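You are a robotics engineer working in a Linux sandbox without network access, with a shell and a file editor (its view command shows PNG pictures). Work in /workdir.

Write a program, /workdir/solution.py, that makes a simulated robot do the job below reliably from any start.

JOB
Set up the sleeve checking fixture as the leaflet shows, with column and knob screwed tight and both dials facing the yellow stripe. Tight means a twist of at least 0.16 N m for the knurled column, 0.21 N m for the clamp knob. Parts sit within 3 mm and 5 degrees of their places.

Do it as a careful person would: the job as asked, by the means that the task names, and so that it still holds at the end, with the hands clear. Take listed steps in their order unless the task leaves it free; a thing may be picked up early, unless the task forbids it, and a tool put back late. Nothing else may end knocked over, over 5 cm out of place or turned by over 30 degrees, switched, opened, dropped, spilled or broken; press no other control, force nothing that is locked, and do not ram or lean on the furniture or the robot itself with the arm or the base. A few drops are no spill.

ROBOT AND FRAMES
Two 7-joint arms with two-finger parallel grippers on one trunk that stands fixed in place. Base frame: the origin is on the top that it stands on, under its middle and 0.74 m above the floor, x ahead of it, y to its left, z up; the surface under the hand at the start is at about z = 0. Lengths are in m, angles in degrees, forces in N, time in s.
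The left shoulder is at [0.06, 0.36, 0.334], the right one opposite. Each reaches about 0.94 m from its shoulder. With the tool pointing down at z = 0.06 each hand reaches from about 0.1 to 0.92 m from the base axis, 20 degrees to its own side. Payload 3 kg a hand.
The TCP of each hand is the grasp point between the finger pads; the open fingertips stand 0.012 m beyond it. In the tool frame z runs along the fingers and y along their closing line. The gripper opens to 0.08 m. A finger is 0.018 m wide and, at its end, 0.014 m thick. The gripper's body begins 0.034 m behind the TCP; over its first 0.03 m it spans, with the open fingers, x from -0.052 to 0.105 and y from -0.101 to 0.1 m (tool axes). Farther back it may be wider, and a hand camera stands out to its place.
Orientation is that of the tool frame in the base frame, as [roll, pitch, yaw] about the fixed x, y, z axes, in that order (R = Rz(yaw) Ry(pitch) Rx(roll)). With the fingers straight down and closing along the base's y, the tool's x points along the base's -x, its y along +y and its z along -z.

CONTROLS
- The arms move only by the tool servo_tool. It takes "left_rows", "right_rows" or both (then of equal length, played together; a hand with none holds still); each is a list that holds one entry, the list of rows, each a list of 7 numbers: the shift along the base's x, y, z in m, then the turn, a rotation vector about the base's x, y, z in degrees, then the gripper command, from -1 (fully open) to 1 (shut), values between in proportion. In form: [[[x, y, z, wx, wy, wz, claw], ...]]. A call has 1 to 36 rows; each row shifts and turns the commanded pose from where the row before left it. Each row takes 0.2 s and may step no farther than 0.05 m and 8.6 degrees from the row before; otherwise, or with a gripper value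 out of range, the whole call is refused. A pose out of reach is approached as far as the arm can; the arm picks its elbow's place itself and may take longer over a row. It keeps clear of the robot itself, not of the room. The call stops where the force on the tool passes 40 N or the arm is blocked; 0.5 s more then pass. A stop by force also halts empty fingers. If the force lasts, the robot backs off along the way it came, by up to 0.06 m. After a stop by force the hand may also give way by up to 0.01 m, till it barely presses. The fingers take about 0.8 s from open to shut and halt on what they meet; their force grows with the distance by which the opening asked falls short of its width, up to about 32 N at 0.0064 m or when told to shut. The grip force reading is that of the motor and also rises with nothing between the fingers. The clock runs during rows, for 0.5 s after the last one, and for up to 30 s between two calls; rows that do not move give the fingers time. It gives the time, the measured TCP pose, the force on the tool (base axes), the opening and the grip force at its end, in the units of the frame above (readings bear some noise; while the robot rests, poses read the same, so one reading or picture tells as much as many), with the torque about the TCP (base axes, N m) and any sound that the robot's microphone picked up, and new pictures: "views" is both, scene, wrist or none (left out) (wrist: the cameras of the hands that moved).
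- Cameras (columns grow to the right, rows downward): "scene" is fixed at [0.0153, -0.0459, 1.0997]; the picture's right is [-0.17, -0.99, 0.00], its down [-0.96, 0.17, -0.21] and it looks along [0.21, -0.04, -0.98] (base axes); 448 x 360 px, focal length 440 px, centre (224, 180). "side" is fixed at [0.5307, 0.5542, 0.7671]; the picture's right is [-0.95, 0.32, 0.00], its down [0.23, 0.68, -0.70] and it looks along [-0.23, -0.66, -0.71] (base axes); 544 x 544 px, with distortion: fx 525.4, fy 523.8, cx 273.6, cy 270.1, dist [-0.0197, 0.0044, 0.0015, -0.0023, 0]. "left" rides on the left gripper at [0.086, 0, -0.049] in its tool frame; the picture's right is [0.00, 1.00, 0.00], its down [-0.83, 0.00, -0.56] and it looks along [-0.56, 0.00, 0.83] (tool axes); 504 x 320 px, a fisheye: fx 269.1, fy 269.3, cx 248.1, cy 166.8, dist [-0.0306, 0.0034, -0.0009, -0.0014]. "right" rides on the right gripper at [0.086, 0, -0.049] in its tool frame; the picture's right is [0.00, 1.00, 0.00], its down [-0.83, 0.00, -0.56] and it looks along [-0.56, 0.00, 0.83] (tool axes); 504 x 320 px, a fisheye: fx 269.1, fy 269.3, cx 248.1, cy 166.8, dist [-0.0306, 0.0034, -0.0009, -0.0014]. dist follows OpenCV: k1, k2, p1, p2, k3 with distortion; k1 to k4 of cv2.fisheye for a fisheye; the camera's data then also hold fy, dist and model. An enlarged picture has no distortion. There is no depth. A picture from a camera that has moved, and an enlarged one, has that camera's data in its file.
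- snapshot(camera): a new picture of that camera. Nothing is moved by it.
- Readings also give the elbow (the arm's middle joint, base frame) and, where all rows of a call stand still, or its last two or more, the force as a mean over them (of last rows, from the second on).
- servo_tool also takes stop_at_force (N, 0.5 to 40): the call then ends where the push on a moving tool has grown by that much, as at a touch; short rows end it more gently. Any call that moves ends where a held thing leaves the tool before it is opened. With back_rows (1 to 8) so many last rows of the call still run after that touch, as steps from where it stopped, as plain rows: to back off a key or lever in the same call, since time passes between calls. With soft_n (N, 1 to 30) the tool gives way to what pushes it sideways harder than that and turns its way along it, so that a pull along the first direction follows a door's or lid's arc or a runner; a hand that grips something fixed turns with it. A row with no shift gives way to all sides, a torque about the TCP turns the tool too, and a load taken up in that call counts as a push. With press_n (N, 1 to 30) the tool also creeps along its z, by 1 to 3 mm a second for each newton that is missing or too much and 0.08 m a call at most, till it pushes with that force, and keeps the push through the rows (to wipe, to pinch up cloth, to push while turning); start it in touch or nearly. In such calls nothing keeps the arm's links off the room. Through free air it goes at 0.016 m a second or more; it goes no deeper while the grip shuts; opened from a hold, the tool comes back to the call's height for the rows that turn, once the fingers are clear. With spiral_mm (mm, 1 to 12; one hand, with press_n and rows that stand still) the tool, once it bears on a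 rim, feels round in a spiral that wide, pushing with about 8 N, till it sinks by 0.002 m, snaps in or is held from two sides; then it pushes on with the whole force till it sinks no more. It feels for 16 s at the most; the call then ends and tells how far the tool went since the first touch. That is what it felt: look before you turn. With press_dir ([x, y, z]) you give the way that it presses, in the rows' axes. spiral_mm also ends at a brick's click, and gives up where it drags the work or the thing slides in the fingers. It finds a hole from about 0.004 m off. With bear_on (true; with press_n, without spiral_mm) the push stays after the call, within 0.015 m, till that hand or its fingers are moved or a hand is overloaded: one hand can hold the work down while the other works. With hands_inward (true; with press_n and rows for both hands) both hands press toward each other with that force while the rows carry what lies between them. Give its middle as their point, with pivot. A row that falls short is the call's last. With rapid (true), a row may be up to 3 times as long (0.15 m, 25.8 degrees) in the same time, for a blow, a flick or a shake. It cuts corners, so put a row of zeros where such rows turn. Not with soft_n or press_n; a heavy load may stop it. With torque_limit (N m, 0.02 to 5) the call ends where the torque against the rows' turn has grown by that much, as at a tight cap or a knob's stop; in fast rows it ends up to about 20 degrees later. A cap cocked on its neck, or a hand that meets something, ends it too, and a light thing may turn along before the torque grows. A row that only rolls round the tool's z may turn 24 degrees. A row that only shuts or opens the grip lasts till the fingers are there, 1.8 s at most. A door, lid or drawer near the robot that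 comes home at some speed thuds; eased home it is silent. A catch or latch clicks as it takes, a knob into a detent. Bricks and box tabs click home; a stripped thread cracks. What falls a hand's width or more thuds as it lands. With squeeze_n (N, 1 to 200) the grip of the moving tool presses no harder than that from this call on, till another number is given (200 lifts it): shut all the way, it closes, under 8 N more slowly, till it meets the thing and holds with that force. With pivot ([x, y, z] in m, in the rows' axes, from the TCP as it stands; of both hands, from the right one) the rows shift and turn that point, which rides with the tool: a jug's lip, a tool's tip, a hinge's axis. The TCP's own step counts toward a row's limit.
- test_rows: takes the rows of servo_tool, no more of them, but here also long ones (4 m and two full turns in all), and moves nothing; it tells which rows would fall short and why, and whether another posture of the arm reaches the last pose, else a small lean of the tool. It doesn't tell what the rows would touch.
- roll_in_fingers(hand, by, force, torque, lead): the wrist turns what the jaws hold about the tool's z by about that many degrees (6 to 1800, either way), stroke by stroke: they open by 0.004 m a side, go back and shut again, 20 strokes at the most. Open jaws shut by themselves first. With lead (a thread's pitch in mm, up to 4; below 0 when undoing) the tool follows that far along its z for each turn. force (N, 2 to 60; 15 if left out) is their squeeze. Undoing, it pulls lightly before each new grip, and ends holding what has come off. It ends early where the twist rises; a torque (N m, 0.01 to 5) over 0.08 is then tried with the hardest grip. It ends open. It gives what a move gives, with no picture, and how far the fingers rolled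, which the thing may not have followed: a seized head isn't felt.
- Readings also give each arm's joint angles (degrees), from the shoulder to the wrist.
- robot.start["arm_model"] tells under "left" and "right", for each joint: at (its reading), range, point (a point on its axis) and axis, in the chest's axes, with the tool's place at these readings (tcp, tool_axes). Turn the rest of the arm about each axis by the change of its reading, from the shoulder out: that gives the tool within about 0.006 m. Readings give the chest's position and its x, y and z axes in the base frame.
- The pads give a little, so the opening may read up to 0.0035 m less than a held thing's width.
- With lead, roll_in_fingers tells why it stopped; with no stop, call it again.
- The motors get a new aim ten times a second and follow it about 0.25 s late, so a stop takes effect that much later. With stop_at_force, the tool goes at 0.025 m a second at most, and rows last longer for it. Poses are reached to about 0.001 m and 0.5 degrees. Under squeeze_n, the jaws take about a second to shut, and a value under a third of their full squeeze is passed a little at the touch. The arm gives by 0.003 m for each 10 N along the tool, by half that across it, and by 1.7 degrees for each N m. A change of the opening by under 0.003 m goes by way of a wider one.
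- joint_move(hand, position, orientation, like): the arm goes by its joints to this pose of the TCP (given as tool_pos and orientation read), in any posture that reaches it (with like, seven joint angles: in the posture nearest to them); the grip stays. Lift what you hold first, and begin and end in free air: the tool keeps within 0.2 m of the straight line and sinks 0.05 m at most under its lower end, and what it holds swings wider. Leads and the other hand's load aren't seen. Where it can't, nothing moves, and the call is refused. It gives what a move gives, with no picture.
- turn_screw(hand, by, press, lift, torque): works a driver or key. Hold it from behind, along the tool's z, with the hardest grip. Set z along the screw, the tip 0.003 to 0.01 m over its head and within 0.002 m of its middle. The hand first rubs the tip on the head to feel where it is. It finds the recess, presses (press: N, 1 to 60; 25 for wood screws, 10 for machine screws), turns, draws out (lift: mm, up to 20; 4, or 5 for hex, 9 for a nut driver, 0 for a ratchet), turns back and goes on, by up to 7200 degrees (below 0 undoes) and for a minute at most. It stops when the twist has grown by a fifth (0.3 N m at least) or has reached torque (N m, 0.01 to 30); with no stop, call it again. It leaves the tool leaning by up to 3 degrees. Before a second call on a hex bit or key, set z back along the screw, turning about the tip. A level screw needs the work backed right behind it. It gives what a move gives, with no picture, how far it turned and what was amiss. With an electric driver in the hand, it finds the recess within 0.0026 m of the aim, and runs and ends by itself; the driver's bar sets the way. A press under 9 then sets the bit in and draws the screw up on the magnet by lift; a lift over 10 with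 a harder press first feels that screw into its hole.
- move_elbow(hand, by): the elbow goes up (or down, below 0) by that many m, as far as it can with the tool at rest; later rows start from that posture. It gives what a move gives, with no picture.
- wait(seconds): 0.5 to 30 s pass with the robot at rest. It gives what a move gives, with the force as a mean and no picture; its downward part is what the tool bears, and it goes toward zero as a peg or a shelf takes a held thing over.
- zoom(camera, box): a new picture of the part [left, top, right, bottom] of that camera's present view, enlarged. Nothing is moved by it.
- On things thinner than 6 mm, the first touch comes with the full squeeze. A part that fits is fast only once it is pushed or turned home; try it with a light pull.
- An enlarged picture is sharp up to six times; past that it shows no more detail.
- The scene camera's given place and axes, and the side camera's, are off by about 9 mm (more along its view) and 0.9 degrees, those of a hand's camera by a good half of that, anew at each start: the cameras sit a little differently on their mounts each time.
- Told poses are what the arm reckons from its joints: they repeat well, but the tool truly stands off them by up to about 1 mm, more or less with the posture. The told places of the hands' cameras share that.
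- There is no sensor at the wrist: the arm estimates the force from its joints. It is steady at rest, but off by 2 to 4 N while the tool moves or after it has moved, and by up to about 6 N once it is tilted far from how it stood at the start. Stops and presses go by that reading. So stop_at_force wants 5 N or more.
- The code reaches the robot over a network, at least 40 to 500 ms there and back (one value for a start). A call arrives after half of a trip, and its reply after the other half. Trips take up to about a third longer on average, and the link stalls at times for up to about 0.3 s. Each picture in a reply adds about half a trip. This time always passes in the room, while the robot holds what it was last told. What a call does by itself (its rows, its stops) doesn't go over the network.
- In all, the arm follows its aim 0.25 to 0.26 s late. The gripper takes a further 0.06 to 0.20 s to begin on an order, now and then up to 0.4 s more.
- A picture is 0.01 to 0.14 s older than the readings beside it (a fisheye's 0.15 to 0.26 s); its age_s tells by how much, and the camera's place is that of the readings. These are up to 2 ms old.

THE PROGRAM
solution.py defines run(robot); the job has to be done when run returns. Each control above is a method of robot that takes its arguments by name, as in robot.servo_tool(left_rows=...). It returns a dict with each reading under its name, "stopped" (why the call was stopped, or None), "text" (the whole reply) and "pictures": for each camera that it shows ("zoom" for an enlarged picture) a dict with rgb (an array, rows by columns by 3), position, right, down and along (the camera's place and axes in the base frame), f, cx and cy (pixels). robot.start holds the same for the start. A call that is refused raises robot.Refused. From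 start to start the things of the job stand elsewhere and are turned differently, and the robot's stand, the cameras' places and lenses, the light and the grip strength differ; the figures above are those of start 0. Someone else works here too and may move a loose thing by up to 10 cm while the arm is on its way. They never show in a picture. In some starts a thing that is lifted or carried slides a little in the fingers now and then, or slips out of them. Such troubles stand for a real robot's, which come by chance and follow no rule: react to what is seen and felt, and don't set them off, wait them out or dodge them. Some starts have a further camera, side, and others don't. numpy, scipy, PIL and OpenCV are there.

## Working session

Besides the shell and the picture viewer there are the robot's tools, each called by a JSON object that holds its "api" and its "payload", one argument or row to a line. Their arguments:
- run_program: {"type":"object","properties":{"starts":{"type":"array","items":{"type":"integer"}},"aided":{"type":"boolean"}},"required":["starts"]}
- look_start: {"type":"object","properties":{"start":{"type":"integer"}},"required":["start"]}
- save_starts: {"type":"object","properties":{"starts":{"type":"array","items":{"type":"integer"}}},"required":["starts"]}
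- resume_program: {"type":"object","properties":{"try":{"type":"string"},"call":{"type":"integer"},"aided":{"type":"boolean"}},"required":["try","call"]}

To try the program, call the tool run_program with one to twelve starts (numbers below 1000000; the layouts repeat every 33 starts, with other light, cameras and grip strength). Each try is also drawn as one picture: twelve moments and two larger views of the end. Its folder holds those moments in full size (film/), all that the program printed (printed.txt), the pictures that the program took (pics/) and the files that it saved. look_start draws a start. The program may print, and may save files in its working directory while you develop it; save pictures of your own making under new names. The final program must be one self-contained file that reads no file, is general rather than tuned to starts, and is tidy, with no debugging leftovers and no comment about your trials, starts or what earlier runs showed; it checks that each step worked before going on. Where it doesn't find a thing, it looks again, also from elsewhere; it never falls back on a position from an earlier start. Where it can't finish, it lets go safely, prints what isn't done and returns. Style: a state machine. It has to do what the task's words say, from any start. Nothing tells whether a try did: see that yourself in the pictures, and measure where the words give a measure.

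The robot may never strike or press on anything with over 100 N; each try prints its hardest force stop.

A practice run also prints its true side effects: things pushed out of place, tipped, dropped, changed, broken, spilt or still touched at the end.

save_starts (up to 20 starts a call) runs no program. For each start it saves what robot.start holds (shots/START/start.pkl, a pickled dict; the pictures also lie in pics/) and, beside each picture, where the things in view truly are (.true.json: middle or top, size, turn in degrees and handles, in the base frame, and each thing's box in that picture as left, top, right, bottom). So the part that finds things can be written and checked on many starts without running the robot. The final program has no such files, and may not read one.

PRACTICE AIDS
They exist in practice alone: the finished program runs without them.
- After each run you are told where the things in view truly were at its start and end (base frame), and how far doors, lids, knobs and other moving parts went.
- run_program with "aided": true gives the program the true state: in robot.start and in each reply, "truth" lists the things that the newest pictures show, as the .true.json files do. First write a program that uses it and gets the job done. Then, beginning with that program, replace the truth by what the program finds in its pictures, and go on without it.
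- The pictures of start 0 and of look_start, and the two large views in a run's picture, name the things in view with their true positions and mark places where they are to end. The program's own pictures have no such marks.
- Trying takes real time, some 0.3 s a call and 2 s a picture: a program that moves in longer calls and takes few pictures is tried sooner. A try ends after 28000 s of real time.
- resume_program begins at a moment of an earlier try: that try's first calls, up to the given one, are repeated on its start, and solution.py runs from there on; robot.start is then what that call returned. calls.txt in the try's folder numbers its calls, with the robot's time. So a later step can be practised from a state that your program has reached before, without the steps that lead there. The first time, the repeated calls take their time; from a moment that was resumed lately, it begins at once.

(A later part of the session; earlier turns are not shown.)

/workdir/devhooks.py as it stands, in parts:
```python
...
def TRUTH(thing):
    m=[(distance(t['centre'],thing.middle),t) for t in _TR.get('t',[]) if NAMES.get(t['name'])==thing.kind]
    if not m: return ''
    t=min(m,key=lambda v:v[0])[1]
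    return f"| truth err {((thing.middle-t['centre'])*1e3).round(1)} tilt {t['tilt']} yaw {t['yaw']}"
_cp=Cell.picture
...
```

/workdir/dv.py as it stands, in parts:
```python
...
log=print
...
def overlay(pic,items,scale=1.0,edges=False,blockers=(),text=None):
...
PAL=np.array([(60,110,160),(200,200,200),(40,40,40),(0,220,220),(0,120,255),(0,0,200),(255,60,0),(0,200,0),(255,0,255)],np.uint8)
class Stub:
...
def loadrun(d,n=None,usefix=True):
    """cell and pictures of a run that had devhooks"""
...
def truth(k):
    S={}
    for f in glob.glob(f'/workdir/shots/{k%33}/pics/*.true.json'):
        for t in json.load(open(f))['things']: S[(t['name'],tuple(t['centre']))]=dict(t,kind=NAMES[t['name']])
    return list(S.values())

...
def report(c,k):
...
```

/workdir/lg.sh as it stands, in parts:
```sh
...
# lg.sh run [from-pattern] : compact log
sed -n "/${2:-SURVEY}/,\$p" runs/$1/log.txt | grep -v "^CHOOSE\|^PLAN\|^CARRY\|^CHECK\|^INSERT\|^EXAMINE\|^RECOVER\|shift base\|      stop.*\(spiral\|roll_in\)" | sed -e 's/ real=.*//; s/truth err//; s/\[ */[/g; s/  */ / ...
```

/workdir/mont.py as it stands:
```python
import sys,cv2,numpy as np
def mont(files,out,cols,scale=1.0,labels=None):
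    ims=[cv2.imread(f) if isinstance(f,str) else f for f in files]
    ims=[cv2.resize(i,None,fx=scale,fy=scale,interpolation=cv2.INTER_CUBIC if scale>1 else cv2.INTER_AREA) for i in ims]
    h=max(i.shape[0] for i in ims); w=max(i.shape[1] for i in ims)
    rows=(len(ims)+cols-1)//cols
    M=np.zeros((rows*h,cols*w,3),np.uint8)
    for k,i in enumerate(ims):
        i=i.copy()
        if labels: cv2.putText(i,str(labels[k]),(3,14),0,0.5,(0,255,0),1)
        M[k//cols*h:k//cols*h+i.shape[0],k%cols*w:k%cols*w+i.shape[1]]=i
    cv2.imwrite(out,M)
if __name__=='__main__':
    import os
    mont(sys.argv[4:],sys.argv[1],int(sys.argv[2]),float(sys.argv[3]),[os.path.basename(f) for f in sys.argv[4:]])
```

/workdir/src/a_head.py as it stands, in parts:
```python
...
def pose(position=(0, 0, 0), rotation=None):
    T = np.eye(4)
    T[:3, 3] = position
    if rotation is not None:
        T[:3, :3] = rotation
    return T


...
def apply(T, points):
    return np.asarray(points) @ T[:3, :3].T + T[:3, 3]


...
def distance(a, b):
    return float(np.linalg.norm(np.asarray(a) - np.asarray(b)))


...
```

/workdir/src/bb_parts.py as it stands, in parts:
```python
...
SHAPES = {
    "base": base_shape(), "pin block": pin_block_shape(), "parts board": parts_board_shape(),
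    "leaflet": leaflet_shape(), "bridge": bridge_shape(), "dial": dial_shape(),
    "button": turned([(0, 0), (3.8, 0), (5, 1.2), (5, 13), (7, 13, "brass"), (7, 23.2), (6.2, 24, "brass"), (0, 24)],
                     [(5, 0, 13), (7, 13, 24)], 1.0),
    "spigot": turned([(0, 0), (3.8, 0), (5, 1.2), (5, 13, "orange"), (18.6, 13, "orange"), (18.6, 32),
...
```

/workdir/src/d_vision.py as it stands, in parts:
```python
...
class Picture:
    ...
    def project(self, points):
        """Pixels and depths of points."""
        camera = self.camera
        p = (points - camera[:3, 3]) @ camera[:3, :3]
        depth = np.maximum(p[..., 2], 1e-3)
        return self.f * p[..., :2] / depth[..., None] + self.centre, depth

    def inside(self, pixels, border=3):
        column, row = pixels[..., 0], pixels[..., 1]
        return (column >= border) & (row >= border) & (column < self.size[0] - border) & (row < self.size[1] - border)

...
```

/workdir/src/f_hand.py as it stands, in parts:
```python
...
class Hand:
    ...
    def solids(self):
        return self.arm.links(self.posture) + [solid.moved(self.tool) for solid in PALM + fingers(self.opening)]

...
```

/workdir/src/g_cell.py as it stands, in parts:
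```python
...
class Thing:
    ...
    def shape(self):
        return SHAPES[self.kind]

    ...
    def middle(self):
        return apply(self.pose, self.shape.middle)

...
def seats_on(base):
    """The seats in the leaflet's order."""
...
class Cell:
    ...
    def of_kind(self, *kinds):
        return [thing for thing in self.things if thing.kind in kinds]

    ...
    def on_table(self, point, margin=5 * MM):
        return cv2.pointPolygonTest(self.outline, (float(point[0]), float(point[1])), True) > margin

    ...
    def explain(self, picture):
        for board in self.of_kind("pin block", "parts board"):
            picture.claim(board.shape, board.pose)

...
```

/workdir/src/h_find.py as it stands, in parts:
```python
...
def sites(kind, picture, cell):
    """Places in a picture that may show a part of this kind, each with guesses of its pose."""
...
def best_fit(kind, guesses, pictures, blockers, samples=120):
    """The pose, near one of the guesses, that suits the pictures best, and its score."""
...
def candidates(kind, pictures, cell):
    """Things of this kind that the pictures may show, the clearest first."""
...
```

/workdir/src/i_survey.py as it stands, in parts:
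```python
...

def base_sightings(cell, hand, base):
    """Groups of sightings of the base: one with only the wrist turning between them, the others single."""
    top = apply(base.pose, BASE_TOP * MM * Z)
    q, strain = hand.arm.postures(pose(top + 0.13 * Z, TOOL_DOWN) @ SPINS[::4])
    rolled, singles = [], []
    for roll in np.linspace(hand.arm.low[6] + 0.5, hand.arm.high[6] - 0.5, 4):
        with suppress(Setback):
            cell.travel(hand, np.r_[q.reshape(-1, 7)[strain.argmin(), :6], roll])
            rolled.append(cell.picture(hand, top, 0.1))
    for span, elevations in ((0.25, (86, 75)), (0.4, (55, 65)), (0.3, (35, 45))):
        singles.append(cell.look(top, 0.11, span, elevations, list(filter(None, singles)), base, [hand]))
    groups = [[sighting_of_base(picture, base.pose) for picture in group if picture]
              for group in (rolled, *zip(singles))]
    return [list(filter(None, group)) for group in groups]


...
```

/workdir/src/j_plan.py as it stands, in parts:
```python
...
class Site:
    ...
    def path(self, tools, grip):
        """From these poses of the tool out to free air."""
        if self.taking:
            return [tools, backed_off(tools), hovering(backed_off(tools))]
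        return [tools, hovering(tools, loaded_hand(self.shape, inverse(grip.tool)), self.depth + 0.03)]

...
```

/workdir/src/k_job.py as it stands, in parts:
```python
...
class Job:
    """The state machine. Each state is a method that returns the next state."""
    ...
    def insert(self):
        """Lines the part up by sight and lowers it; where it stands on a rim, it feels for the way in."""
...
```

{"api": "run_program", "payload": {
  "starts": [0,1,2,3,4,5,6,7,8,9,10],
  "aided": true
}}

```text
start 0: the program ran to its end; ended at 379 s after 215 calls; force stops 0; side effects: none; picture: runs/022_start0/film.png
truly, at the start (base frame, m): rest button middle [0.171, -0.06, 0.012], turned -28.0 degrees; rest button middle [0.483, 0.202, 0.012], turned 168.0 degrees; rest button middle [0.565, 0.208, 0.012], turned -107.0 degrees; centring spigot middle [0.187, -0.004, 0.017], turned -80.0 degrees; guide pillar middle [0.308, 0.283, 0.05], turned -97.0 degrees; master sleeve middle [0.067, -0.219, 0.015], turned 56.0 degrees; gauge bridge middle [0.227, -0.458, 0.017], turned -139.0 degrees; thick washer middle [0.453, -0.473, 0.012], turned -103.0 degrees; stem bush middle [0.461, 0.078, 0.01], turned -121.0 degrees; dial gauge middle [0.196, -0.144, 0.009], turned 12.0 degrees; stem bush middle [0.231, -0.071, 0.01], turned -106.0 degrees; dial gauge middle [0.405, -0.554, 0.009], turned -85.0 degrees; knurled column middle [0.24, -0.213, 0.045], turned -146.0 degrees; clamp knob middle [0.565, -0.294, 0.01], turned -63.0 degrees; fixture leaflet middle [0.611, -0.036, 0.133], turned -90.0 degrees; gauge parts board middle [0.345, -0.375, 0.024], turned -90.0 degrees
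truly, at the end (base frame, m): rest button middle [0.171, -0.06, 0.012], turned -28.0 degrees; rest button middle [0.483, 0.202, 0.012], turned 168.0 degrees; rest button middle [0.565, 0.208, 0.012], turned -107.0 degrees; centring spigot middle [0.187, -0.004, 0.017], turned -80.0 degrees; guide pillar middle [0.308, 0.283, 0.05], turned -97.0 degrees; master sleeve middle [0.067, -0.219, 0.015], turned 56.0 degrees; gauge bridge middle [0.227, -0.458, 0.017], turned -139.0 degrees; thick washer middle [0.453, -0.473, 0.012], turned -103.0 degrees; stem bush middle [0.461, 0.078, 0.01], turned -121.0 degrees; dial gauge middle [0.196, -0.144, 0.009], turned 12.0 degrees; stem bush middle [0.231, -0.071, 0.01], turned -106.0 degrees; dial gauge middle [0.405, -0.554, 0.009], turned -85.0 degrees; knurled column middle [0.24, -0.213, 0.045], turned -146.0 degrees; clamp knob middle [0.565, -0.294, 0.01], turned -63.0 degrees; pin block middle [0.297, 0.234, 0.01], turned -97.0 degrees; fixture leaflet middle [0.611, -0.036, 0.133], turned -90.0 degrees

start 1: the program ran to its end; ended at 382 s after 211 calls; force stops 0; side effects: none; picture: runs/022_start1/film.png
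truly, at the start (base frame, m): rest button middle [0.42, 0.285, 0.012], turned 46.0 degrees; rest button middle [0.154, 0.292, 0.012], turned -2.0 degrees; rest button middle [0.187, 0.289, 0.012], turned -146.0 degrees; centring spigot middle [0.215, 0.167, 0.017], turned -84.0 degrees; guide pillar middle [0.345, 0.5, 0.05], turned -90.0 degrees; master sleeve middle [0.137, 0.113, 0.015], turned -20.0 degrees; gauge bridge middle [0.135, -0.161, 0.018], turned 156.0 degrees; thick washer middle [0.104, -0.132, 0.004], turned 2.0 degrees; stem bush middle [0.229, 0.463, 0.009], turned -71.0 degrees; dial gauge middle [0.533, -0.088, 0.009], turned -24.0 degrees; stem bush middle [0.609, 0.435, 0.01], turned 141.0 degrees; dial gauge middle [0.256, -0.141, 0.017], turned -51.0 degrees; knurled column middle [0.294, -0.063, 0.053], turned -18.0 degrees; clamp knob middle [0.45, 0.011, 0.01], turned -18.0 degrees; fixture leaflet middle [0.614, 0.17, 0.133], turned -90.0 degrees; pin block middle [0.34, 0.45, 0.01], turned -90.0 degrees
truly, at the end (base frame, m): rest button middle [0.42, 0.285, 0.012], turned 46.0 degrees; rest button middle [0.154, 0.292, 0.012], turned -2.0 degrees; rest button middle [0.187, 0.289, 0.012], turned -146.0 degrees; centring spigot middle [0.215, 0.167, 0.017], turned -84.0 degrees; guide pillar middle [0.345, 0.5, 0.05], turned -90.0 degrees; master sleeve middle [0.137, 0.113, 0.015], turned -20.0 degrees; gauge bridge middle [0.135, -0.161, 0.018], turned 156.0 degrees; thick washer middle [0.104, -0.132, 0.004], turned 2.0 degrees; stem bush middle [0.229, 0.463, 0.009], turned -71.0 degrees; dial gauge middle [0.533, -0.088, 0.009], turned -24.0 degrees; stem bush middle [0.609, 0.435, 0.01], turned 141.0 degrees; dial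 gauge middle [0.256, -0.141, 0.017], turned -51.0 degrees; knurled column middle [0.294, -0.063, 0.053], turned -18.0 degrees; clamp knob middle [0.45, 0.011, 0.01], turned -18.0 degrees; gauge parts board middle [0.259, -0.139, 0.024], turned -77.0 degrees

start 2: the program ran to its end; ended at 413 s after 222 calls; force stops 0; side effects: none; picture: runs/022_start2/film.png
truly, at the start (base frame, m): rest button middle [0.393, -0.067, 0.012], turned -140.0 degrees; rest button middle [0.409, 0.113, 0.012], turned 86.0 degrees; rest button middle [0.39, 0.009, 0.012], turned -66.0 degrees; centring spigot middle [0.17, -0.057, 0.017], turned -118.0 degrees; guide pillar middle [0.247, 0.209, 0.05], turned -89.0 degrees; master sleeve middle [0.035, -0.2, 0.015], turned 174.0 degrees; gauge bridge middle [0.193, -0.519, 0.014], turned 154.0 degrees; thick washer middle [0.5, -0.313, 0.004], turned -14.0 degrees; stem bush middle [0.075, 0.053, 0.01], turned 162.0 degrees; dial gauge middle [0.241, -0.298, 0.024], turned -19.0 degrees; stem bush middle [0.423, 0.327, 0.01], turned -120.0 degrees; dial gauge middle [0.229, -0.266, 0.009], turned -48.0 degrees; knurled column middle [0.099, -0.034, 0.045], turned 147.0 degrees; clamp knob middle [0.404, -0.225, 0.01], turned 120.0 degrees; fixture leaflet middle [0.553, -0.055, 0.133], turned -93.0 degrees; gauge parts board middle [0.319, -0.408, 0.024], turned -89.0 degrees
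truly, at the end (base frame, m): rest button middle [0.393, -0.067, 0.012], turned -140.0 degrees; rest button middle [0.409, 0.113, 0.012], turned 86.0 degrees; rest button middle [0.39, 0.009, 0.012], turned -66.0 degrees; centring spigot middle [0.17, -0.057, 0.017], turned -118.0 degrees; guide pillar middle [0.247, 0.209, 0.05], turned -89.0 degrees; master sleeve middle [0.035, -0.2, 0.015], turned 174.0 degrees; gauge bridge middle [0.193, -0.519, 0.014], turned 154.0 degrees; thick washer middle [0.5, -0.313, 0.004], turned -14.0 degrees; stem bush middle [0.075, 0.053, 0.01], turned 162.0 degrees; dial gauge middle [0.241, -0.298, 0.024], turned -19.0 degrees; stem bush middle [0.423, 0.327, 0.01], turned -120.0 degrees; dial gauge middle [0.229, -0.266, 0.009], turned -48.0 degrees; knurled column middle [0.099, -0.034, 0.045], turned 147.0 degrees; clamp knob middle [0.404, -0.225, 0.01], turned 120.0 degrees; gauge parts board middle [0.319, -0.408, 0.024], turned -89.0 degrees; fixture leaflet middle [0.553, -0.055, 0.133], turned -93.0 degrees

start 3: the program ran to its end; ended at 399 s after 226 calls; force stops 0; side effects: none; picture: runs/022_start3/film.png
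truly, at the start (base frame, m): rest button middle [0.214, 0.207, 0.012], turned 50.0 degrees; rest button middle [0.217, 0.149, 0.012], turned 19.0 degrees; rest button middle [0.189, 0.325, 0.012], turned -129.0 degrees; centring spigot middle [0.174, 0.537, 0.017], turned 11.0 degrees; guide pillar middle [0.384, 0.509, 0.05], turned -95.0 degrees; master sleeve middle [0.395, -0.338, 0.015], turned 40.0 degrees; gauge bridge middle [0.272, -0.284, 0.012], turned -68.0 degrees; thick washer middle [0.051, -0.074, 0.004], turned 67.0 degrees; stem bush middle [0.171, 0.249, 0.01], turned 35.0 degrees; dial gauge middle [0.233, 0.098, 0.009], turned -133.0 degrees; stem bush middle [0.23, 0.47, 0.01], turned 137.0 degrees; dial gauge middle [0.29, 0.056, 0.027], turned 29.0 degrees; knurled column middle [0.468, 0.121, 0.045], turned -153.0 degrees; clamp knob middle [0.577, -0.098, 0.01], turned -9.0 degrees; pin block middle [0.375, 0.46, 0.01], turned -95.0 degrees; fixture leaflet middle [0.607, 0.193, 0.133], turned -92.0 degrees
truly, at the end (base frame, m): rest button middle [0.214, 0.207, 0.012], turned 50.0 degrees; rest button middle [0.217, 0.149, 0.012], turned 19.0 degrees; rest button middle [0.189, 0.325, 0.012], turned -129.0 degrees; centring spigot middle [0.174, 0.537, 0.017], turned 11.0 degrees; guide pillar middle [0.384, 0.509, 0.05], turned -95.0 degrees; master sleeve middle [0.395, -0.338, 0.015], turned 40.0 degrees; gauge bridge middle [0.272, -0.284, 0.012], turned -68.0 degrees; thick washer middle [0.051, -0.074, 0.004], turned 67.0 degrees; stem bush middle [0.171, 0.249, 0.01], turned 35.0 degrees; dial gauge middle [0.233, 0.098, 0.009], turned -133.0 degrees; stem bush middle [0.23, 0.47, 0.01], turned 137.0 degrees; dial gauge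 middle [0.29, 0.056, 0.027], turned 29.0 degrees; knurled column middle [0.468, 0.121, 0.045], turned -153.0 degrees; clamp knob middle [0.577, -0.098, 0.01], turned -9.0 degrees; gauge parts board middle [0.345, -0.125, 0.024], turned -90.0 degrees; fixture leaflet middle [0.607, 0.193, 0.133], turned -92.0 degrees

start 4: the program ran to its end; ended at 506 s after 233 calls; force stops 0; side effects: none; picture: runs/022_start4/film.png
truly, at the start (base frame, m): rest button middle [0.476, 0.204, 0.012], turned 136.0 degrees; rest button middle [0.45, 0.052, 0.012], turned -84.0 degrees; rest button middle [0.119, 0.254, 0.012], turned 59.0 degrees; centring spigot middle [0.477, -0.123, 0.017], turned -147.0 degrees; guide pillar middle [0.325, 0.183, 0.05], turned -98.0 degrees; master sleeve middle [0.543, -0.44, 0.015], turned -95.0 degrees; gauge bridge middle [0.185, -0.207, 0.01], turned -61.0 degrees; thick washer middle [0.315, -0.257, 0.01], turned 54.0 degrees; stem bush middle [0.492, 0.253, 0.01], turned -86.0 degrees; dial gauge middle [0.375, -0.405, 0.017], turned -161.0 degrees; stem bush middle [0.215, -0.019, 0.01], turned 169.0 degrees; dial gauge middle [0.272, -0.494, 0.017], turned 7.0 degrees; knurled column middle [0.173, -0.583, 0.045], turned 65.0 degrees; clamp knob middle [0.422, -0.311, 0.018], turned -71.0 degrees; fixture leaflet middle [0.614, -0.13, 0.133], turned -90.0 degrees; gauge parts board middle [0.327, -0.414, 0.024], turned -91.0 degrees
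truly, at the end (base frame, m): rest button middle [0.476, 0.204, 0.012], turned 136.0 degrees; rest button middle [0.45, 0.052, 0.012], turned -84.0 degrees; rest button middle [0.119, 0.254, 0.012], turned 59.0 degrees; centring spigot middle [0.477, -0.123, 0.017], turned -147.0 degrees; guide pillar middle [0.325, 0.183, 0.05], turned -98.0 degrees; master sleeve middle [0.543, -0.44, 0.015], turned -95.0 degrees; gauge bridge middle [0.185, -0.207, 0.01], turned -61.0 degrees; thick washer middle [0.315, -0.257, 0.01], turned 54.0 degrees; stem bush middle [0.492, 0.253, 0.01], turned -86.0 degrees; dial gauge middle [0.375, -0.405, 0.017], turned -161.0 degrees; stem bush middle [0.215, -0.019, 0.01], turned 169.0 degrees; dial gauge middle [0.272, -0.494, 0.017], turned 7.0 degrees; knurled column middle [0.173, -0.583, 0.045], turned 65.0 degrees; clamp knob middle [0.422, -0.311, 0.018], turned -71.0 degrees; gauge parts board middle [0.327, -0.414, 0.024], turned -91.0 degrees

start 5: the program ran to its end; ended at 354 s after 204 calls; force stops 0; side effects: none; picture: runs/022_start5/film.png
truly, at the start (base frame, m): rest button middle [0.179, 0.507, 0.012], turned 66.0 degrees; rest button middle [0.191, 0.401, 0.012], turned -70.0 degrees; rest button middle [0.497, 0.576, 0.012], turned 139.0 degrees; centring spigot middle [0.467, 0.392, 0.017], turned 118.0 degrees; guide pillar middle [0.345, 0.5, 0.05], turned -90.0 degrees; master sleeve middle [0.22, 0.065, 0.015], turned -143.0 degrees; gauge bridge middle [0.269, -0.311, 0.011], turned 111.0 degrees; thick washer middle [0.426, -0.288, 0.01], turned -173.0 degrees; stem bush middle [0.385, 0.287, 0.016], turned 131.0 degrees; dial gauge middle [0.233, -0.132, 0.017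], turned -167.0 degrees; stem bush middle [0.392, 0.635, 0.01], turned 52.0 degrees; dial gauge middle [0.152, -0.186, 0.009], turned -84.0 degrees; knurled column middle [0.22, 0.196, 0.045], turned 9.0 degrees; clamp knob middle [0.462, 0.099, 0.01], turned 4.0 degrees; fixture leaflet middle [0.613, 0.198, 0.133], turned -90.0 degrees; pin block middle [0.34, 0.45, 0.01], turned -90.0 degrees
truly, at the end (base frame, m): rest button middle [0.179, 0.507, 0.012], turned 66.0 degrees; rest button middle [0.191, 0.401, 0.012], turned -70.0 degrees; rest button middle [0.497, 0.576, 0.012], turned 139.0 degrees; centring spigot middle [0.467, 0.392, 0.017], turned 118.0 degrees; guide pillar middle [0.345, 0.5, 0.05], turned -90.0 degrees; master sleeve middle [0.22, 0.065, 0.015], turned -143.0 degrees; gauge bridge middle [0.269, -0.311, 0.011], turned 111.0 degrees; thick washer middle [0.426, -0.288, 0.01], turned -173.0 degrees; stem bush middle [0.385, 0.287, 0.016], turned 131.0 degrees; dial gauge middle [0.233, -0.132, 0.017], turned -167.0 degrees; stem bush middle [0.392, 0.635, 0.01], turned 52.0 degrees; dial gauge middle [0.152, -0.186, 0.009], turned -84.0 degrees; knurled column middle [0.22, 0.196, 0.045], turned 9.0 degrees; clamp knob middle [0.462, 0.099, 0.01], turned 4.0 degrees; gauge parts board middle [0.347, -0.154, 0.024], turned -96.0 degrees

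start 6: the program ran to its end; ended at 439 s after 213 calls; force stops 0; side effects: none; picture: runs/022_start6/film.png
truly, at the start (base frame, m): rest button middle [0.204, 0.296, 0.012], turned -120.0 degrees; rest button middle [0.233, 0.385, 0.012], turned 101.0 degrees; rest button middle [0.254, 0.034, 0.012], turned -80.0 degrees; centring spigot middle [0.315, 0.5, 0.019], turned -180.0 degrees; guide pillar middle [0.397, 0.418, 0.05], turned -90.0 degrees; master sleeve middle [0.382, -0.117, 0.02], turned 43.0 degrees; gauge bridge middle [0.422, -0.358, 0.014], turned -35.0 degrees; thick washer middle [0.3, -0.186, 0.012], turned 60.0 degrees; stem bush middle [0.459, 0.111, 0.01], turned 112.0 degrees; dial gauge middle [0.455, -0.084, 0.009], turned -50.0 degrees; stem bush middle [0.427, 0.217, 0.01], turned 66.0 degrees; dial gauge middle [0.396, -0.246, 0.017], turned -40.0 degrees; knurled column middle [0.198, -0.037, 0.045], turned 95.0 degrees; clamp knob middle [0.099, -0.215, 0.01], turned 107.0 degrees; pin block middle [0.392, 0.368, 0.01], turned -90.0 degrees; fixture leaflet middle [0.614, 0.07, 0.133], turned -90.0 degrees
truly, at the end (base frame, m): rest button middle [0.204, 0.296, 0.012], turned -120.0 degrees; rest button middle [0.233, 0.385, 0.012], turned 101.0 degrees; rest button middle [0.254, 0.034, 0.012], turned -80.0 degrees; centring spigot middle [0.315, 0.5, 0.019], turned -180.0 degrees; guide pillar middle [0.397, 0.418, 0.05], turned -90.0 degrees; master sleeve middle [0.382, -0.117, 0.02], turned 43.0 degrees; gauge bridge middle [0.422, -0.358, 0.014], turned -35.0 degrees; thick washer middle [0.3, -0.186, 0.012], turned 60.0 degrees; stem bush middle [0.459, 0.111, 0.01], turned 112.0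 degrees; dial gauge middle [0.455, -0.084, 0.009], turned -50.0 degrees; stem bush middle [0.427, 0.217, 0.01], turned 66.0 degrees; dial gauge middle [0.396, -0.246, 0.017], turned -40.0 degrees; knurled column middle [0.198, -0.037, 0.045], turned 95.0 degrees; clamp knob middle [0.099, -0.215, 0.01], turned 107.0 degrees; gauge parts board middle [0.361, -0.252, 0.024], turned -98.0 degrees; fixture leaflet middle [0.614, 0.07, 0.133], turned -90.0 degrees

start 7: the program ran to its end; ended at 378 s after 212 calls; force stops 0; side effects: none; picture: runs/022_start7/film.png
truly, at the start (base frame, m): rest button middle [0.26, 0.293, 0.007], turned -89.0 degrees; rest button middle [0.434, 0.201, 0.012], turned -151.0 degrees; rest button middle [0.171, 0.408, 0.012], turned 28.0 degrees; centring spigot middle [0.446, 0.115, 0.017], turned 37.0 degrees; guide pillar middle [0.345, 0.5, 0.05], turned -90.0 degrees; master sleeve middle [0.423, -0.009, 0.023], turned -112.0 degrees; gauge bridge middle [0.205, -0.088, 0.006], turned -89.0 degrees; thick washer middle [0.525, -0.206, 0.004], turned 66.0 degrees; stem bush middle [0.526, 0.422, 0.01], turned 10.0 degrees; dial gauge middle [0.394, -0.179, 0.024], turned 93.0 degrees; stem bush middle [0.474, 0.254, 0.01], turned -18.0 degrees; dial gauge middle [0.253, -0.297, 0.009], turned -101.0 degrees; knurled column middle [0.555, -0.121, 0.045], turned 133.0 degrees; clamp knob middle [0.418, -0.303, 0.01], turned 38.0 degrees; fixture leaflet middle [0.614, 0.17, 0.133], turned -90.0 degrees; pin block middle [0.34, 0.45, 0.01], turned -90.0 degrees
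truly, at the end (base frame, m): rest button middle [0.26, 0.293, 0.007], turned -89.0 degrees; rest button middle [0.434, 0.201, 0.012], turned -151.0 degrees; rest button middle [0.171, 0.408, 0.012], turned 28.0 degrees; centring spigot middle [0.446, 0.115, 0.017], turned 37.0 degrees; guide pillar middle [0.345, 0.5, 0.05], turned -90.0 degrees; master sleeve middle [0.423, -0.009, 0.023], turned -112.0 degrees; gauge bridge middle [0.205, -0.088, 0.006], turned -89.0 degrees; thick washer middle [0.525, -0.206, 0.004], turned 66.0 degrees; stem bush middle [0.526, 0.422, 0.01], turned 10.0 degrees; dial gauge middle [0.394, -0.179, 0.024], turned 93.0 degrees; stem bush middle [0.474, 0.254, 0.01], turned -18.0 degrees; dial gauge middle [0.253, -0.297, 0.009], turned -101.0 degrees; knurled column middle [0.555, -0.121, 0.045], turned 133.0 degrees; clamp knob middle [0.418, -0.303, 0.01], turned 38.0 degrees; gauge parts board middle [0.345, -0.125, 0.024], turned -90.0 degrees; fixture leaflet middle [0.614, 0.17, 0.133], turned -90.0 degrees

start 8: the program ran to its end; ended at 384 s after 228 calls; force stops 0; side effects: none; picture: runs/022_start8/film.png
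truly, at the start (base frame, m): rest button middle [0.362, 0.181, 0.012], turned -87.0 degrees; rest button middle [0.462, 0.042, 0.012], turned -26.0 degrees; rest button middle [0.42, 0.045, 0.012], turned -20.0 degrees; centring spigot middle [0.264, 0.409, 0.019], turned 67.0 degrees; guide pillar middle [0.388, 0.358, 0.05], turned -87.0 degrees; master sleeve middle [0.372, -0.12, 0.019], turned 59.0 degrees; gauge bridge middle [0.218, -0.106, 0.009], turned 166.0 degrees; thick washer middle [0.157, -0.281, 0.004], turned -130.0 degrees; stem bush middle [0.105, 0.063, 0.01], turned 32.0 degrees; dial gauge middle [0.269, -0.361, 0.017], turned -23.0 degrees; stem bush middle [0.459, 0.113, 0.01], turned -146.0 degrees; dial gauge middle [0.475, -0.106, 0.009], turned 125.0 degrees; knurled column middle [0.511, -0.328, 0.045], turned -75.0 degrees; clamp knob middle [0.136, -0.171, 0.01], turned 73.0 degrees; gauge parts board middle [0.345, -0.275, 0.024], turned -90.0 degrees; fixture leaflet middle [0.616, -0.005, 0.133], turned -89.0 degrees
truly, at the end (base frame, m): rest button middle [0.362, 0.181, 0.012], turned -87.0 degrees; rest button middle [0.462, 0.042, 0.012], turned -26.0 degrees; rest button middle [0.42, 0.045, 0.012], turned -20.0 degrees; centring spigot middle [0.264, 0.409, 0.019], turned 67.0 degrees; guide pillar middle [0.388, 0.358, 0.05], turned -87.0 degrees; master sleeve middle [0.372, -0.12, 0.019], turned 59.0 degrees; gauge bridge middle [0.218, -0.106, 0.009], turned 166.0 degrees; thick washer middle [0.157, -0.281, 0.004], turned -130.0 degrees; stem bush middle [0.105, 0.063, 0.01], turned 32.0 degrees; dial gauge middle [0.269, -0.361, 0.017], turned -23.0 degrees; stem bush middle [0.459, 0.113, 0.01], turned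 -146.0 degrees; dial gauge middle [0.475, -0.106, 0.009], turned 125.0 degrees; knurled column middle [0.511, -0.328, 0.045], turned -75.0 degrees; clamp knob middle [0.136, -0.171, 0.01], turned 73.0 degrees; gauge parts board middle [0.345, -0.275, 0.024], turned -90.0 degrees; fixture leaflet middle [0.616, -0.005, 0.133], turned -89.0 degrees

start 9: the program ran to its end; ended at 512 s after 240 calls; force stops 0; side effects: none; picture: runs/022_start9/film.png
truly, at the start (base frame, m): rest button middle [0.232, 0.162, 0.012], turned 115.0 degrees; rest button middle [0.287, 0.529, 0.012], turned -122.0 degrees; rest button middle [0.428, 0.361, 0.017], turned 53.0 degrees; centring spigot middle [0.227, 0.111, 0.019], turned -102.0 degrees; guide pillar middle [0.367, 0.376, 0.05], turned -94.0 degrees; master sleeve middle [0.455, -0.386, 0.015], turned -62.0 degrees; gauge bridge middle [0.216, -0.108, 0.006], turned -118.0 degrees; thick washer middle [0.246, -0.007, 0.004], turned 36.0 degrees; stem bush middle [0.201, 0.357, 0.01], turned -45.0 degrees; dial gauge middle [0.594, -0.271, 0.009], turned 162.0 degrees; stem bush middle [0.526, 0.467, 0.01], turned -168.0 degrees; dial gauge middle [0.486, -0.096, 0.017], turned 39.0 degrees; knurled column middle [0.21, -0.242, 0.045], turned -47.0 degrees; clamp knob middle [0.296, -0.335, 0.018], turned 27.0 degrees; fixture leaflet middle [0.615, 0.076, 0.133], turned -91.0 degrees; gauge parts board middle [0.367, -0.22, 0.024], turned -89.0 degrees
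truly, at the end (base frame, m): rest button middle [0.232, 0.162, 0.012], turned 115.0 degrees; rest button middle [0.287, 0.529, 0.012], turned -122.0 degrees; rest button middle [0.428, 0.361, 0.017], turned 53.0 degrees; centring spigot middle [0.227, 0.111, 0.019], turned -102.0 degrees; guide pillar middle [0.367, 0.376, 0.05], turned -94.0 degrees; master sleeve middle [0.455, -0.386, 0.015], turned -62.0 degrees; gauge bridge middle [0.216, -0.108, 0.006], turned -118.0 degrees; thick washer middle [0.246, -0.007, 0.004], turned 36.0 degrees; stem bush middle [0.201, 0.357, 0.01], turned -45.0 degrees; dial gauge middle [0.594, -0.271, 0.009], turned 162.0 degrees; stem bush middle [0.526, 0.467, 0.01], turned -168.0 degrees; dial gauge middle [0.486, -0.096, 0.017], turned 39.0 degrees; knurled column middle [0.21, -0.242, 0.045], turned -47.0 degrees; clamp knob middle [0.296, -0.335, 0.018], turned 27.0 degrees; pin block middle [0.358, 0.327, 0.01], turned -94.0 degrees; fixture leaflet middle [0.615, 0.076, 0.133], turned -91.0 degrees

start 10: the program ran to its end; ended at 458 s after 237 calls; force stops 0; side effects: none; picture: runs/022_start10/film.png
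truly, at the start (base frame, m): rest button middle [0.541, 0.307, 0.012], turned -92.0 degrees; rest button middle [0.485, 0.328, 0.012], turned 44.0 degrees; rest button middle [0.304, -0.156, 0.018], turned 136.0 degrees; centring spigot middle [0.308, 0.377, 0.019], turned 180.0 degrees; guide pillar middle [0.345, 0.3, 0.05], turned -90.0 degrees; master sleeve middle [0.454, -0.178, 0.019], turned 82.0 degrees; gauge bridge middle [0.267, -0.495, 0.006], turned 164.0 degrees; thick washer middle [0.418, -0.437, 0.012], turned 92.0 degrees; stem bush middle [0.447, 0.123, 0.01], turned 126.0 degrees; dial gauge middle [0.441, -0.059, 0.009], turned -155.0 degrees; stem bush middle [0.097, 0.157, 0.01], turned 66.0 degrees; dial gauge middle [0.239, -0.374, 0.029], turned -25.0 degrees; knurled column middle [0.188, -0.056, 0.045], turned -102.0 degrees; clamp knob middle [0.53, -0.329, 0.01], turned 135.0 degrees; fixture leaflet middle [0.607, -0.011, 0.133], turned -91.0 degrees; gauge parts board middle [0.345, -0.325, 0.024], turned -90.0 degrees
truly, at the end (base frame, m): rest button middle [0.541, 0.307, 0.012], turned -92.0 degrees; rest button middle [0.485, 0.328, 0.012], turned 44.0 degrees; rest button middle [0.304, -0.156, 0.018], turned 136.0 degrees; centring spigot middle [0.308, 0.377, 0.019], turned 180.0 degrees; guide pillar middle [0.345, 0.3, 0.05], turned -90.0 degrees; master sleeve middle [0.454, -0.178, 0.019], turned 82.0 degrees; gauge bridge middle [0.267, -0.495, 0.006], turned 164.0 degrees; thick washer middle [0.418, -0.437, 0.012], turned 92.0 degrees; stem bush middle [0.447, 0.123, 0.01], turned 126.0 degrees; dial gauge middle [0.441, -0.059, 0.009], turned -155.0 degrees; stem bush middle [0.097, 0.157, 0.01], turned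 66.0 degrees; dial gauge middle [0.239, -0.374, 0.029], turned -25.0 degrees; knurled column middle [0.188, -0.056, 0.045], turned -102.0 degrees; clamp knob middle [0.53, -0.329, 0.01], turned 135.0 degrees; gauge parts board middle [0.345, -0.325, 0.024], turned -90.0 degrees
```

```bash
cd /workdir; cat >> dv.py <<'E'

def surveyed(d):
    k=int(d.split('start')[1]); things,outline=pickle.load(open(d+'/things.pkl','rb')); j=Job(Stub(k)); c=j.cell; c.outline=outline
    c.things=[Thing(a,b) for a,b in things]; j.base=c.of_kind('base')[0]; c.seats=seats_on(j.base)
    for h in c.hands: h.readings[h.name+'_joint angles']=np.degrees(c.parking[h])
    return j,c
E
cat > rep.py <<'E'
from dv import *
for d in sorted(glob.glob(f'runs/{sys.argv[1]}_start*'),key=lambda d:int(d.split('start')[1])):
    k=int(d.split('start')[1]); txt=open(d+'/log.txt').read()
    print(d,[l for l in txt.split('\n') if l.startswith(('sightings','END'))],'exc',txt.count(' exc '),'exam',txt.count('  examine'))
    if not os.path.exists(d+'/things.pkl'): continue
    j,c=surveyed(d); report(c,k)
    for t in truth(k):
        if t['kind'] in('leaflet','pin block','parts board'):
            m=c.of_kind(t['kind'])
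            if not m or distance(m[0].pose[:2,3],t['centre'][:2])>0.004: print('    LARGE',t['kind'],t['centre'],m and m[0].pose[:2,3].round(3))
E
timeout 300 python3 rep.py 022
```

```text
runs/022_start0 ['sightings [0, 1, 1, 1, 4, 1, 1, 1]', 'END 568'] exc 1 exam 14
runs/022_start1 ['sightings [0, 0, 1, 1, 3, 1, 1, 1]', 'END 574'] exc 1 exam 15
runs/022_start2 ['sightings [4, 1, 1, 1, 4, 1, 1, 1]', 'END 604'] exc 0 exam 14
runs/022_start3 ['sightings [0, 0, 1, 1, 3, 1, 1, 1]', 'END 587'] exc 1 exam 15
runs/022_start4 ['sightings [1, 1, 1, 1, 3, 1, 1, 1]', 'END 611'] exc 1 exam 17
    pillar [0.325, 0.183, 0.05] 0 MISSING
    bush [0.492, 0.253, 0.01] 0 MISSING
    knob [0.422, -0.311, 0.018] 0 err [-0.   0.1 -0.8] tilt 178
runs/022_start5 ['sightings [0, 0, 1, 1, 3, 1, 1, 1]', 'END 516'] exc 1 exam 14
runs/022_start6 ['sightings [0, 1, 1, 1, 4, 1, 1, 1]', 'END 583'] exc 0 exam 14
runs/022_start7 ['sightings [0, 0, 1, 1, 3, 1, 1, 1]', 'END 582'] exc 1 exam 15
    dial [0.394, -0.179, 0.024] 72 MISSING
runs/022_start8 ['sightings [3, 1, 1, 1, 4, 1, 1, 1]', 'END 572'] exc 1 exam 14
runs/022_start9 ['sightings [0, 1, 1, 1, 4, 1, 1, 1]', 'END 610'] exc 0 exam 15
    button [0.428, 0.361, 0.017] 10 MISSING
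    FALSE button [0.28  0.047 0.004] 0.0
runs/022_start10 ['sightings [3, 1, 1, 1, 4, 1, 1, 1]', 'END 608'] exc 1 exam 15
```

```bash
cd /workdir; grep -h " exc " runs/022_start*/log.txt | sort | uniq -c; grep -h -B1 EXC runs/022_start0/trace.txt runs/022_start8/trace.txt | cut -c1-250; for k in 4 7 9; do echo == $k; grep "exam" runs/022_start$k/log.txt | awk '$3<0.6 || /knob/' | sed 's/truth err//; s/  */ /g' | cut -c1-170; done
```

```text
      1       exc left joint_move it found no way there; nothing moved
      7       exc right joint_move it found no way there; nothing moved
100.9 right joint_move {'position': [0.421, -0.2, 0.537], 'orientation': [150.0, 16.0, 164.0]} -> [0.4207, -0.2002, 0.5372] [149.6, 16.2, 164.4] F [0.1, 2.0, -0.9] [-0.23, -0.2, 0.12] gap 0.08 q [6.0, -46.9, 7.6, 139.4, 28.6, 61.3, 15.7] 
right joint_move {'position': [0.111, -0.127, 0.617], 'orientation': [-131.0, 49.0, -68.0]} EXC it found no way there; nothing moved
--
95.6 right joint_move {'position': [0.465, -0.218, 0.6], 'orientation': [-176.0, 56.0, -132.0]} -> [0.4651, -0.2184, 0.5995] [-175.7, 56.1, -132.1] F [-1.1, -1.1, -1.7] [0.06, -0.16, 0.02] gap 0.08 q [4.8, -46.6, 5.7, 139.7, 46.3, 44.2, -56.5] 
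right joint_move {'position': [0.133, -0.171, 0.736], 'orientation': [-73.0, -51.0, -41.0]} EXC it found no way there; nothing moved
== 4
 examine knob 0.53 [ 0.422 -0.311 0.019] -> [ 0.422 -0.3109 0.0172] tilt 178 [51, 52] [51, 52] False | [-0. 0.1 -0.8] tilt 0 yaw -71.0
 examine dial 0.57 [ 0.375 -0.407 0.015] -> [ 0.3759 -0.4083 0.0184] tilt 89 [53, 54] [53, 54] False | [ 0.9 -3.3 1.4] tilt 90 yaw -161.0
 examine pillar 0.06 [ 0.377 -0.009 0.064] -> [ 0.3819 -0.01 0.0672] tilt 7 [55, 56] [55, 56] False | [ 56.9 -193. 17.2] tilt 0 yaw -98.0
 examine dial 0.56 [ 0.272 -0.495 0.02 ] -> [ 0.2712 -0.4949 0.0168] tilt 90 [57, 58, 59] [57, 59] False | [-0.8 -0.9 -0.2] tilt 90 yaw 7.0
 examine pillar 0.14 [0.057 0.017 0.041] -> [0.0525 0.0173 0.0452] tilt 167 [60, 61] [60, 61] False | [-272.5 -165.7 -4.8] tilt 0 yaw -98.0
 examine pillar 0.15 [ 0.314 -0.245 0.055] -> [ 0.3395 -0.2376 0.0577] tilt 153 [62, 63] [62, 63] False | [ 14.5 -420.6 7.7] tilt 0 yaw -98.0
 examine pillar 0.18 [ 0.063 -0.459 0.044] -> [ 0.0646 -0.4583 0.0393] tilt 160 [64, 65] [64, 65] False | [-260.4 -641.3 -10.7] tilt 0 yaw -98.0
== 7
 examine pillar 0.36 [ 0.527 -0.2 0.054] -> [ 0.5093 -0.2162 0.0388] tilt 31 [39, 40, 41, 42] [40, 41] False | [ 164.3 -716.2 -11.2] tilt 0 yaw -90.0
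 examine sleeve 0.57 [ 0.423 -0.01 0.022] -> [ 0.4221 -0.0088 0.0227] tilt 1 [43, 44] [43, 44] False | [-0.9 0.2 -0.3] tilt 0 yaw -112.0
 examine knob 0.59 [ 0.418 -0.301 0.011] -> [ 0.4166 -0.3026 0.0116] tilt 1 [49, 50] [49, 50] False | [-1.4 0.4 1.6] tilt 0 yaw 38.0
== 9
 examine knob 0.6 [ 0.295 -0.335 0.02 ] -> [ 0.2954 -0.3344 0.0185] tilt 1 [49, 50] [49, 50] False | [-0.6 0.6 0.5] tilt 0 yaw 27.0
 examine dial 0.55 [ 0.486 -0.096 0.017] -> [ 0.4863 -0.0956 0.0174] tilt 100 [51, 52] [51, 52] False | [0.3 0.4 0.4] tilt 99 yaw 39.0
 examine button 0.32 [0.3 0.025 0.035] -> [0.2976 0.0173 0.0236] tilt 108 [55, 56, 57, 58] [56, 57] False | [ 65.6 -144.7 11.6] tilt 0 yaw 115.0
 examine button 0.42 [0.3 0.052 0.033] -> [0.28 0.0469 0.0037] tilt 68 [59, 60, 61, 62] [59, 60] False | [ 48. -115.1 -8.3] tilt 0 yaw 115.0
```

```bash
cd /workdir; cat >> dv.py <<'E'

def calibrated(d,ns):
    """pictures with the final calibration, and the surveyed cell"""
    cc,pics=loadrun(d,ns); L=pickle.load(open(d+'/piclog.pkl','rb'))
    for h in cc.hands:
        l=[l for l in L if l['hand']==h.name][-1]; h.calibration.mount_fix=l['fix']; h.calibration.offset=l['offset']
    j,c=surveyed(d)
    for p in pics: c.explain(p)
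    return c,pics
def crop(p,P,r,size=250,items=(),edges=False,colours=False,blockers=()):
    im=cv2.resize(PAL[p.colours],None,fx=2,fy=2,interpolation=0) if colours else overlay(p,items,2.0,edges=edges,blockers=blockers)
    u=p.project(np.array(P))[0]*2; s=p.f*2/distance(p.eye,P)*r; h=size/2
    im=cv2.warpAffine(im,np.array([[h/s,0,h-u[0]*h/s],[0,h/s,h-u[1]*h/s]]),(size,size),flags=cv2.INTER_CUBIC); cv2.putText(im,str(p.n),(3,15),0,0.5,(0,255,255),1); return im
def grid(ims,n,out='/workdir/tmp/o.png'):
    ims=ims+[ims[0]*0]*(-len(ims)%n); cv2.imwrite(out,np.vstack([np.hstack(ims[i:i+n]) for i in range(0,len(ims),n)]))
def seeing(pics,P): return [p for p in pics if p.inside(p.project(np.array(P))[0],10)]
E
cat > tmp/a.py <<'E'
import sys; sys.path.insert(0,'/workdir')
from dv import *
ims=[]
for k,P,r in ((4,[0.325,0.183,0.05],.06),(4,[0.492,0.253,0.01],.04),(7,[0.394,-0.179,0.024],.06),(9,[0.428,0.361,0.017],.04)):
    c,pics=calibrated(f'runs/022_start{k}',21); ps=seeing(pics,P); print(k,[p.n for p in ps],[t.kind for t in c.things if not t.shape.loose])
    for p in ps[:1]: ims+=[crop(p,P,r),crop(p,P,r,colours=True)]
c,pics=calibrated('runs/022_start4',[51,52]); ims+=[crop(p,[0.422,-0.311,0.018],.03) for p in pics]
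c,pics=calibrated('runs/022_start9',[59,60]); ims+=[crop(p,[0.28,0.047,0.004],.03) for p in pics]
grid(ims,4)
E
timeout 300 python3 tmp/a.py
```

```text
4 [7] ['base', 'parts board', 'pin block', 'leaflet']
4 [3, 8] ['base', 'parts board', 'pin block', 'leaflet']
7 [13, 14] ['base', 'parts board', 'pin block', 'leaflet']
9 [3, 4] ['base', 'parts board', 'pin block', 'leaflet']
```

View /workdir/tmp/o.png

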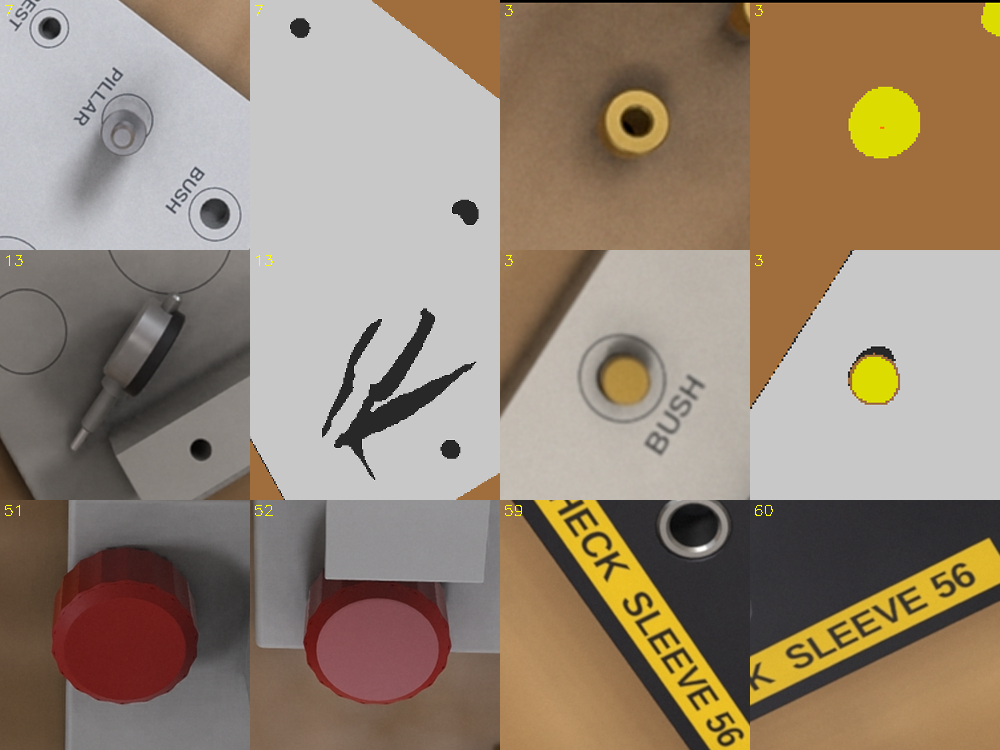

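```bash
cd /workdir; cat > tmp/a.py <<'E'
import sys; sys.path.insert(0,'/workdir')
from dv import *
c,pics=calibrated('runs/022_start4',21)
P=np.array([0.492,0.253,0.01]); c.things=[t for t in c.things if not t.shape.loose]
for p in seeing(pics,P):
    for pl,g in sites('bush',p,c):
        if distance(pl[:2],P[:2])<0.02:
            T,s=best_fit('bush',g,pics,c.solids()); print(p.n,pl.round(3),apply(T,SHAPES['bush'].middle).round(3),round(s,2),c.on_table(pl))
print([(t.middle.round(3),round(t.score,2)) for t in candidates('bush',pics,c)])
E
timeout 300 python3 tmp/a.py; grep -n "bush" runs/022_start4/log.txt | cut -c1-160
```

```text
3 [0.492 0.255 0.025] [0.49  0.253 0.006] 0.71 True
8 [0.493 0.253 0.025] [0.49  0.253 0.006] 0.71 True
[(array([ 0.215, -0.02 ,  0.011]), np.float64(0.74)), (array([ 0.216, -0.02 ,  0.01 ]), np.float64(0.73)), (array([0.49 , 0.253, 0.006]), np.float64(0.71)), (array([ 0.297, -0.133,  0.026]), np.float64(0.45)), (array([ 0.298, -0.162,  0.03 ]), np.float64(0.45)), (array([ 0.298, -0.157,  0.033]), np.float64(0.43)), (array([ 0.298, -0.175,  0.031]), np.float64(0.43)), (array([ 0.297, -0.132,  0.028]), np.float64(0.43)), (array([ 0.289, -0.146,  0.03 ]), np.float64(0.42)), (array([ 0.289, -0.15 ,  0.035]), np.float64(0.42)), (array([ 0.289, -0.114,  0.03 ]), np.float64(0.42)), (array([ 0.289, -0.15 ,  0.034]), np.float64(0.41)), (array([ 0.288, -0.098,  0.027]), np.float64(0.41)), (array([ 0.297, -0.128,  0.028]), np.float64(0.4)), (array([ 0.288, -0.1  ,  0.032]), np.float64(0.4)), (array([ 0.298, -0.09 ,  0.027]), np.float64(0.38)), (array([ 0.299, -0.084,  0.032]), np.float64(0.35)), (array([ 0.289, -0.173,  0.008]), np.float64(0.33)), (array([ 0.289, -0.086,  0.012]), np.float64(0.33))]
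12: candidate bush 0.74 [ 0.215 -0.02   0.011] | truth err [ 0.4 -0.8  0.5] tilt 0 yaw 169.0
13:  examine bush 0.79 [ 0.215 -0.02   0.011] -> [ 0.2154 -0.0184  0.0096] tilt 0 [37, 38] [37, 38] False | truth err [ 0.4  0.6 -0.4] tilt 0 yaw 169.0
18: candidate bush 0.73 [ 0.216 -0.02   0.01 ] | truth err [ 0.7 -0.9  0.5] tilt 0 yaw 169.0
19:  examine bush 0.75 [ 0.216 -0.02   0.01 ] -> [ 0.2144 -0.0186  0.0102] tilt 1 [43, 44] [43, 44] False | truth err [-0.6  0.4  0.2] tilt 0 yaw 169.0
```

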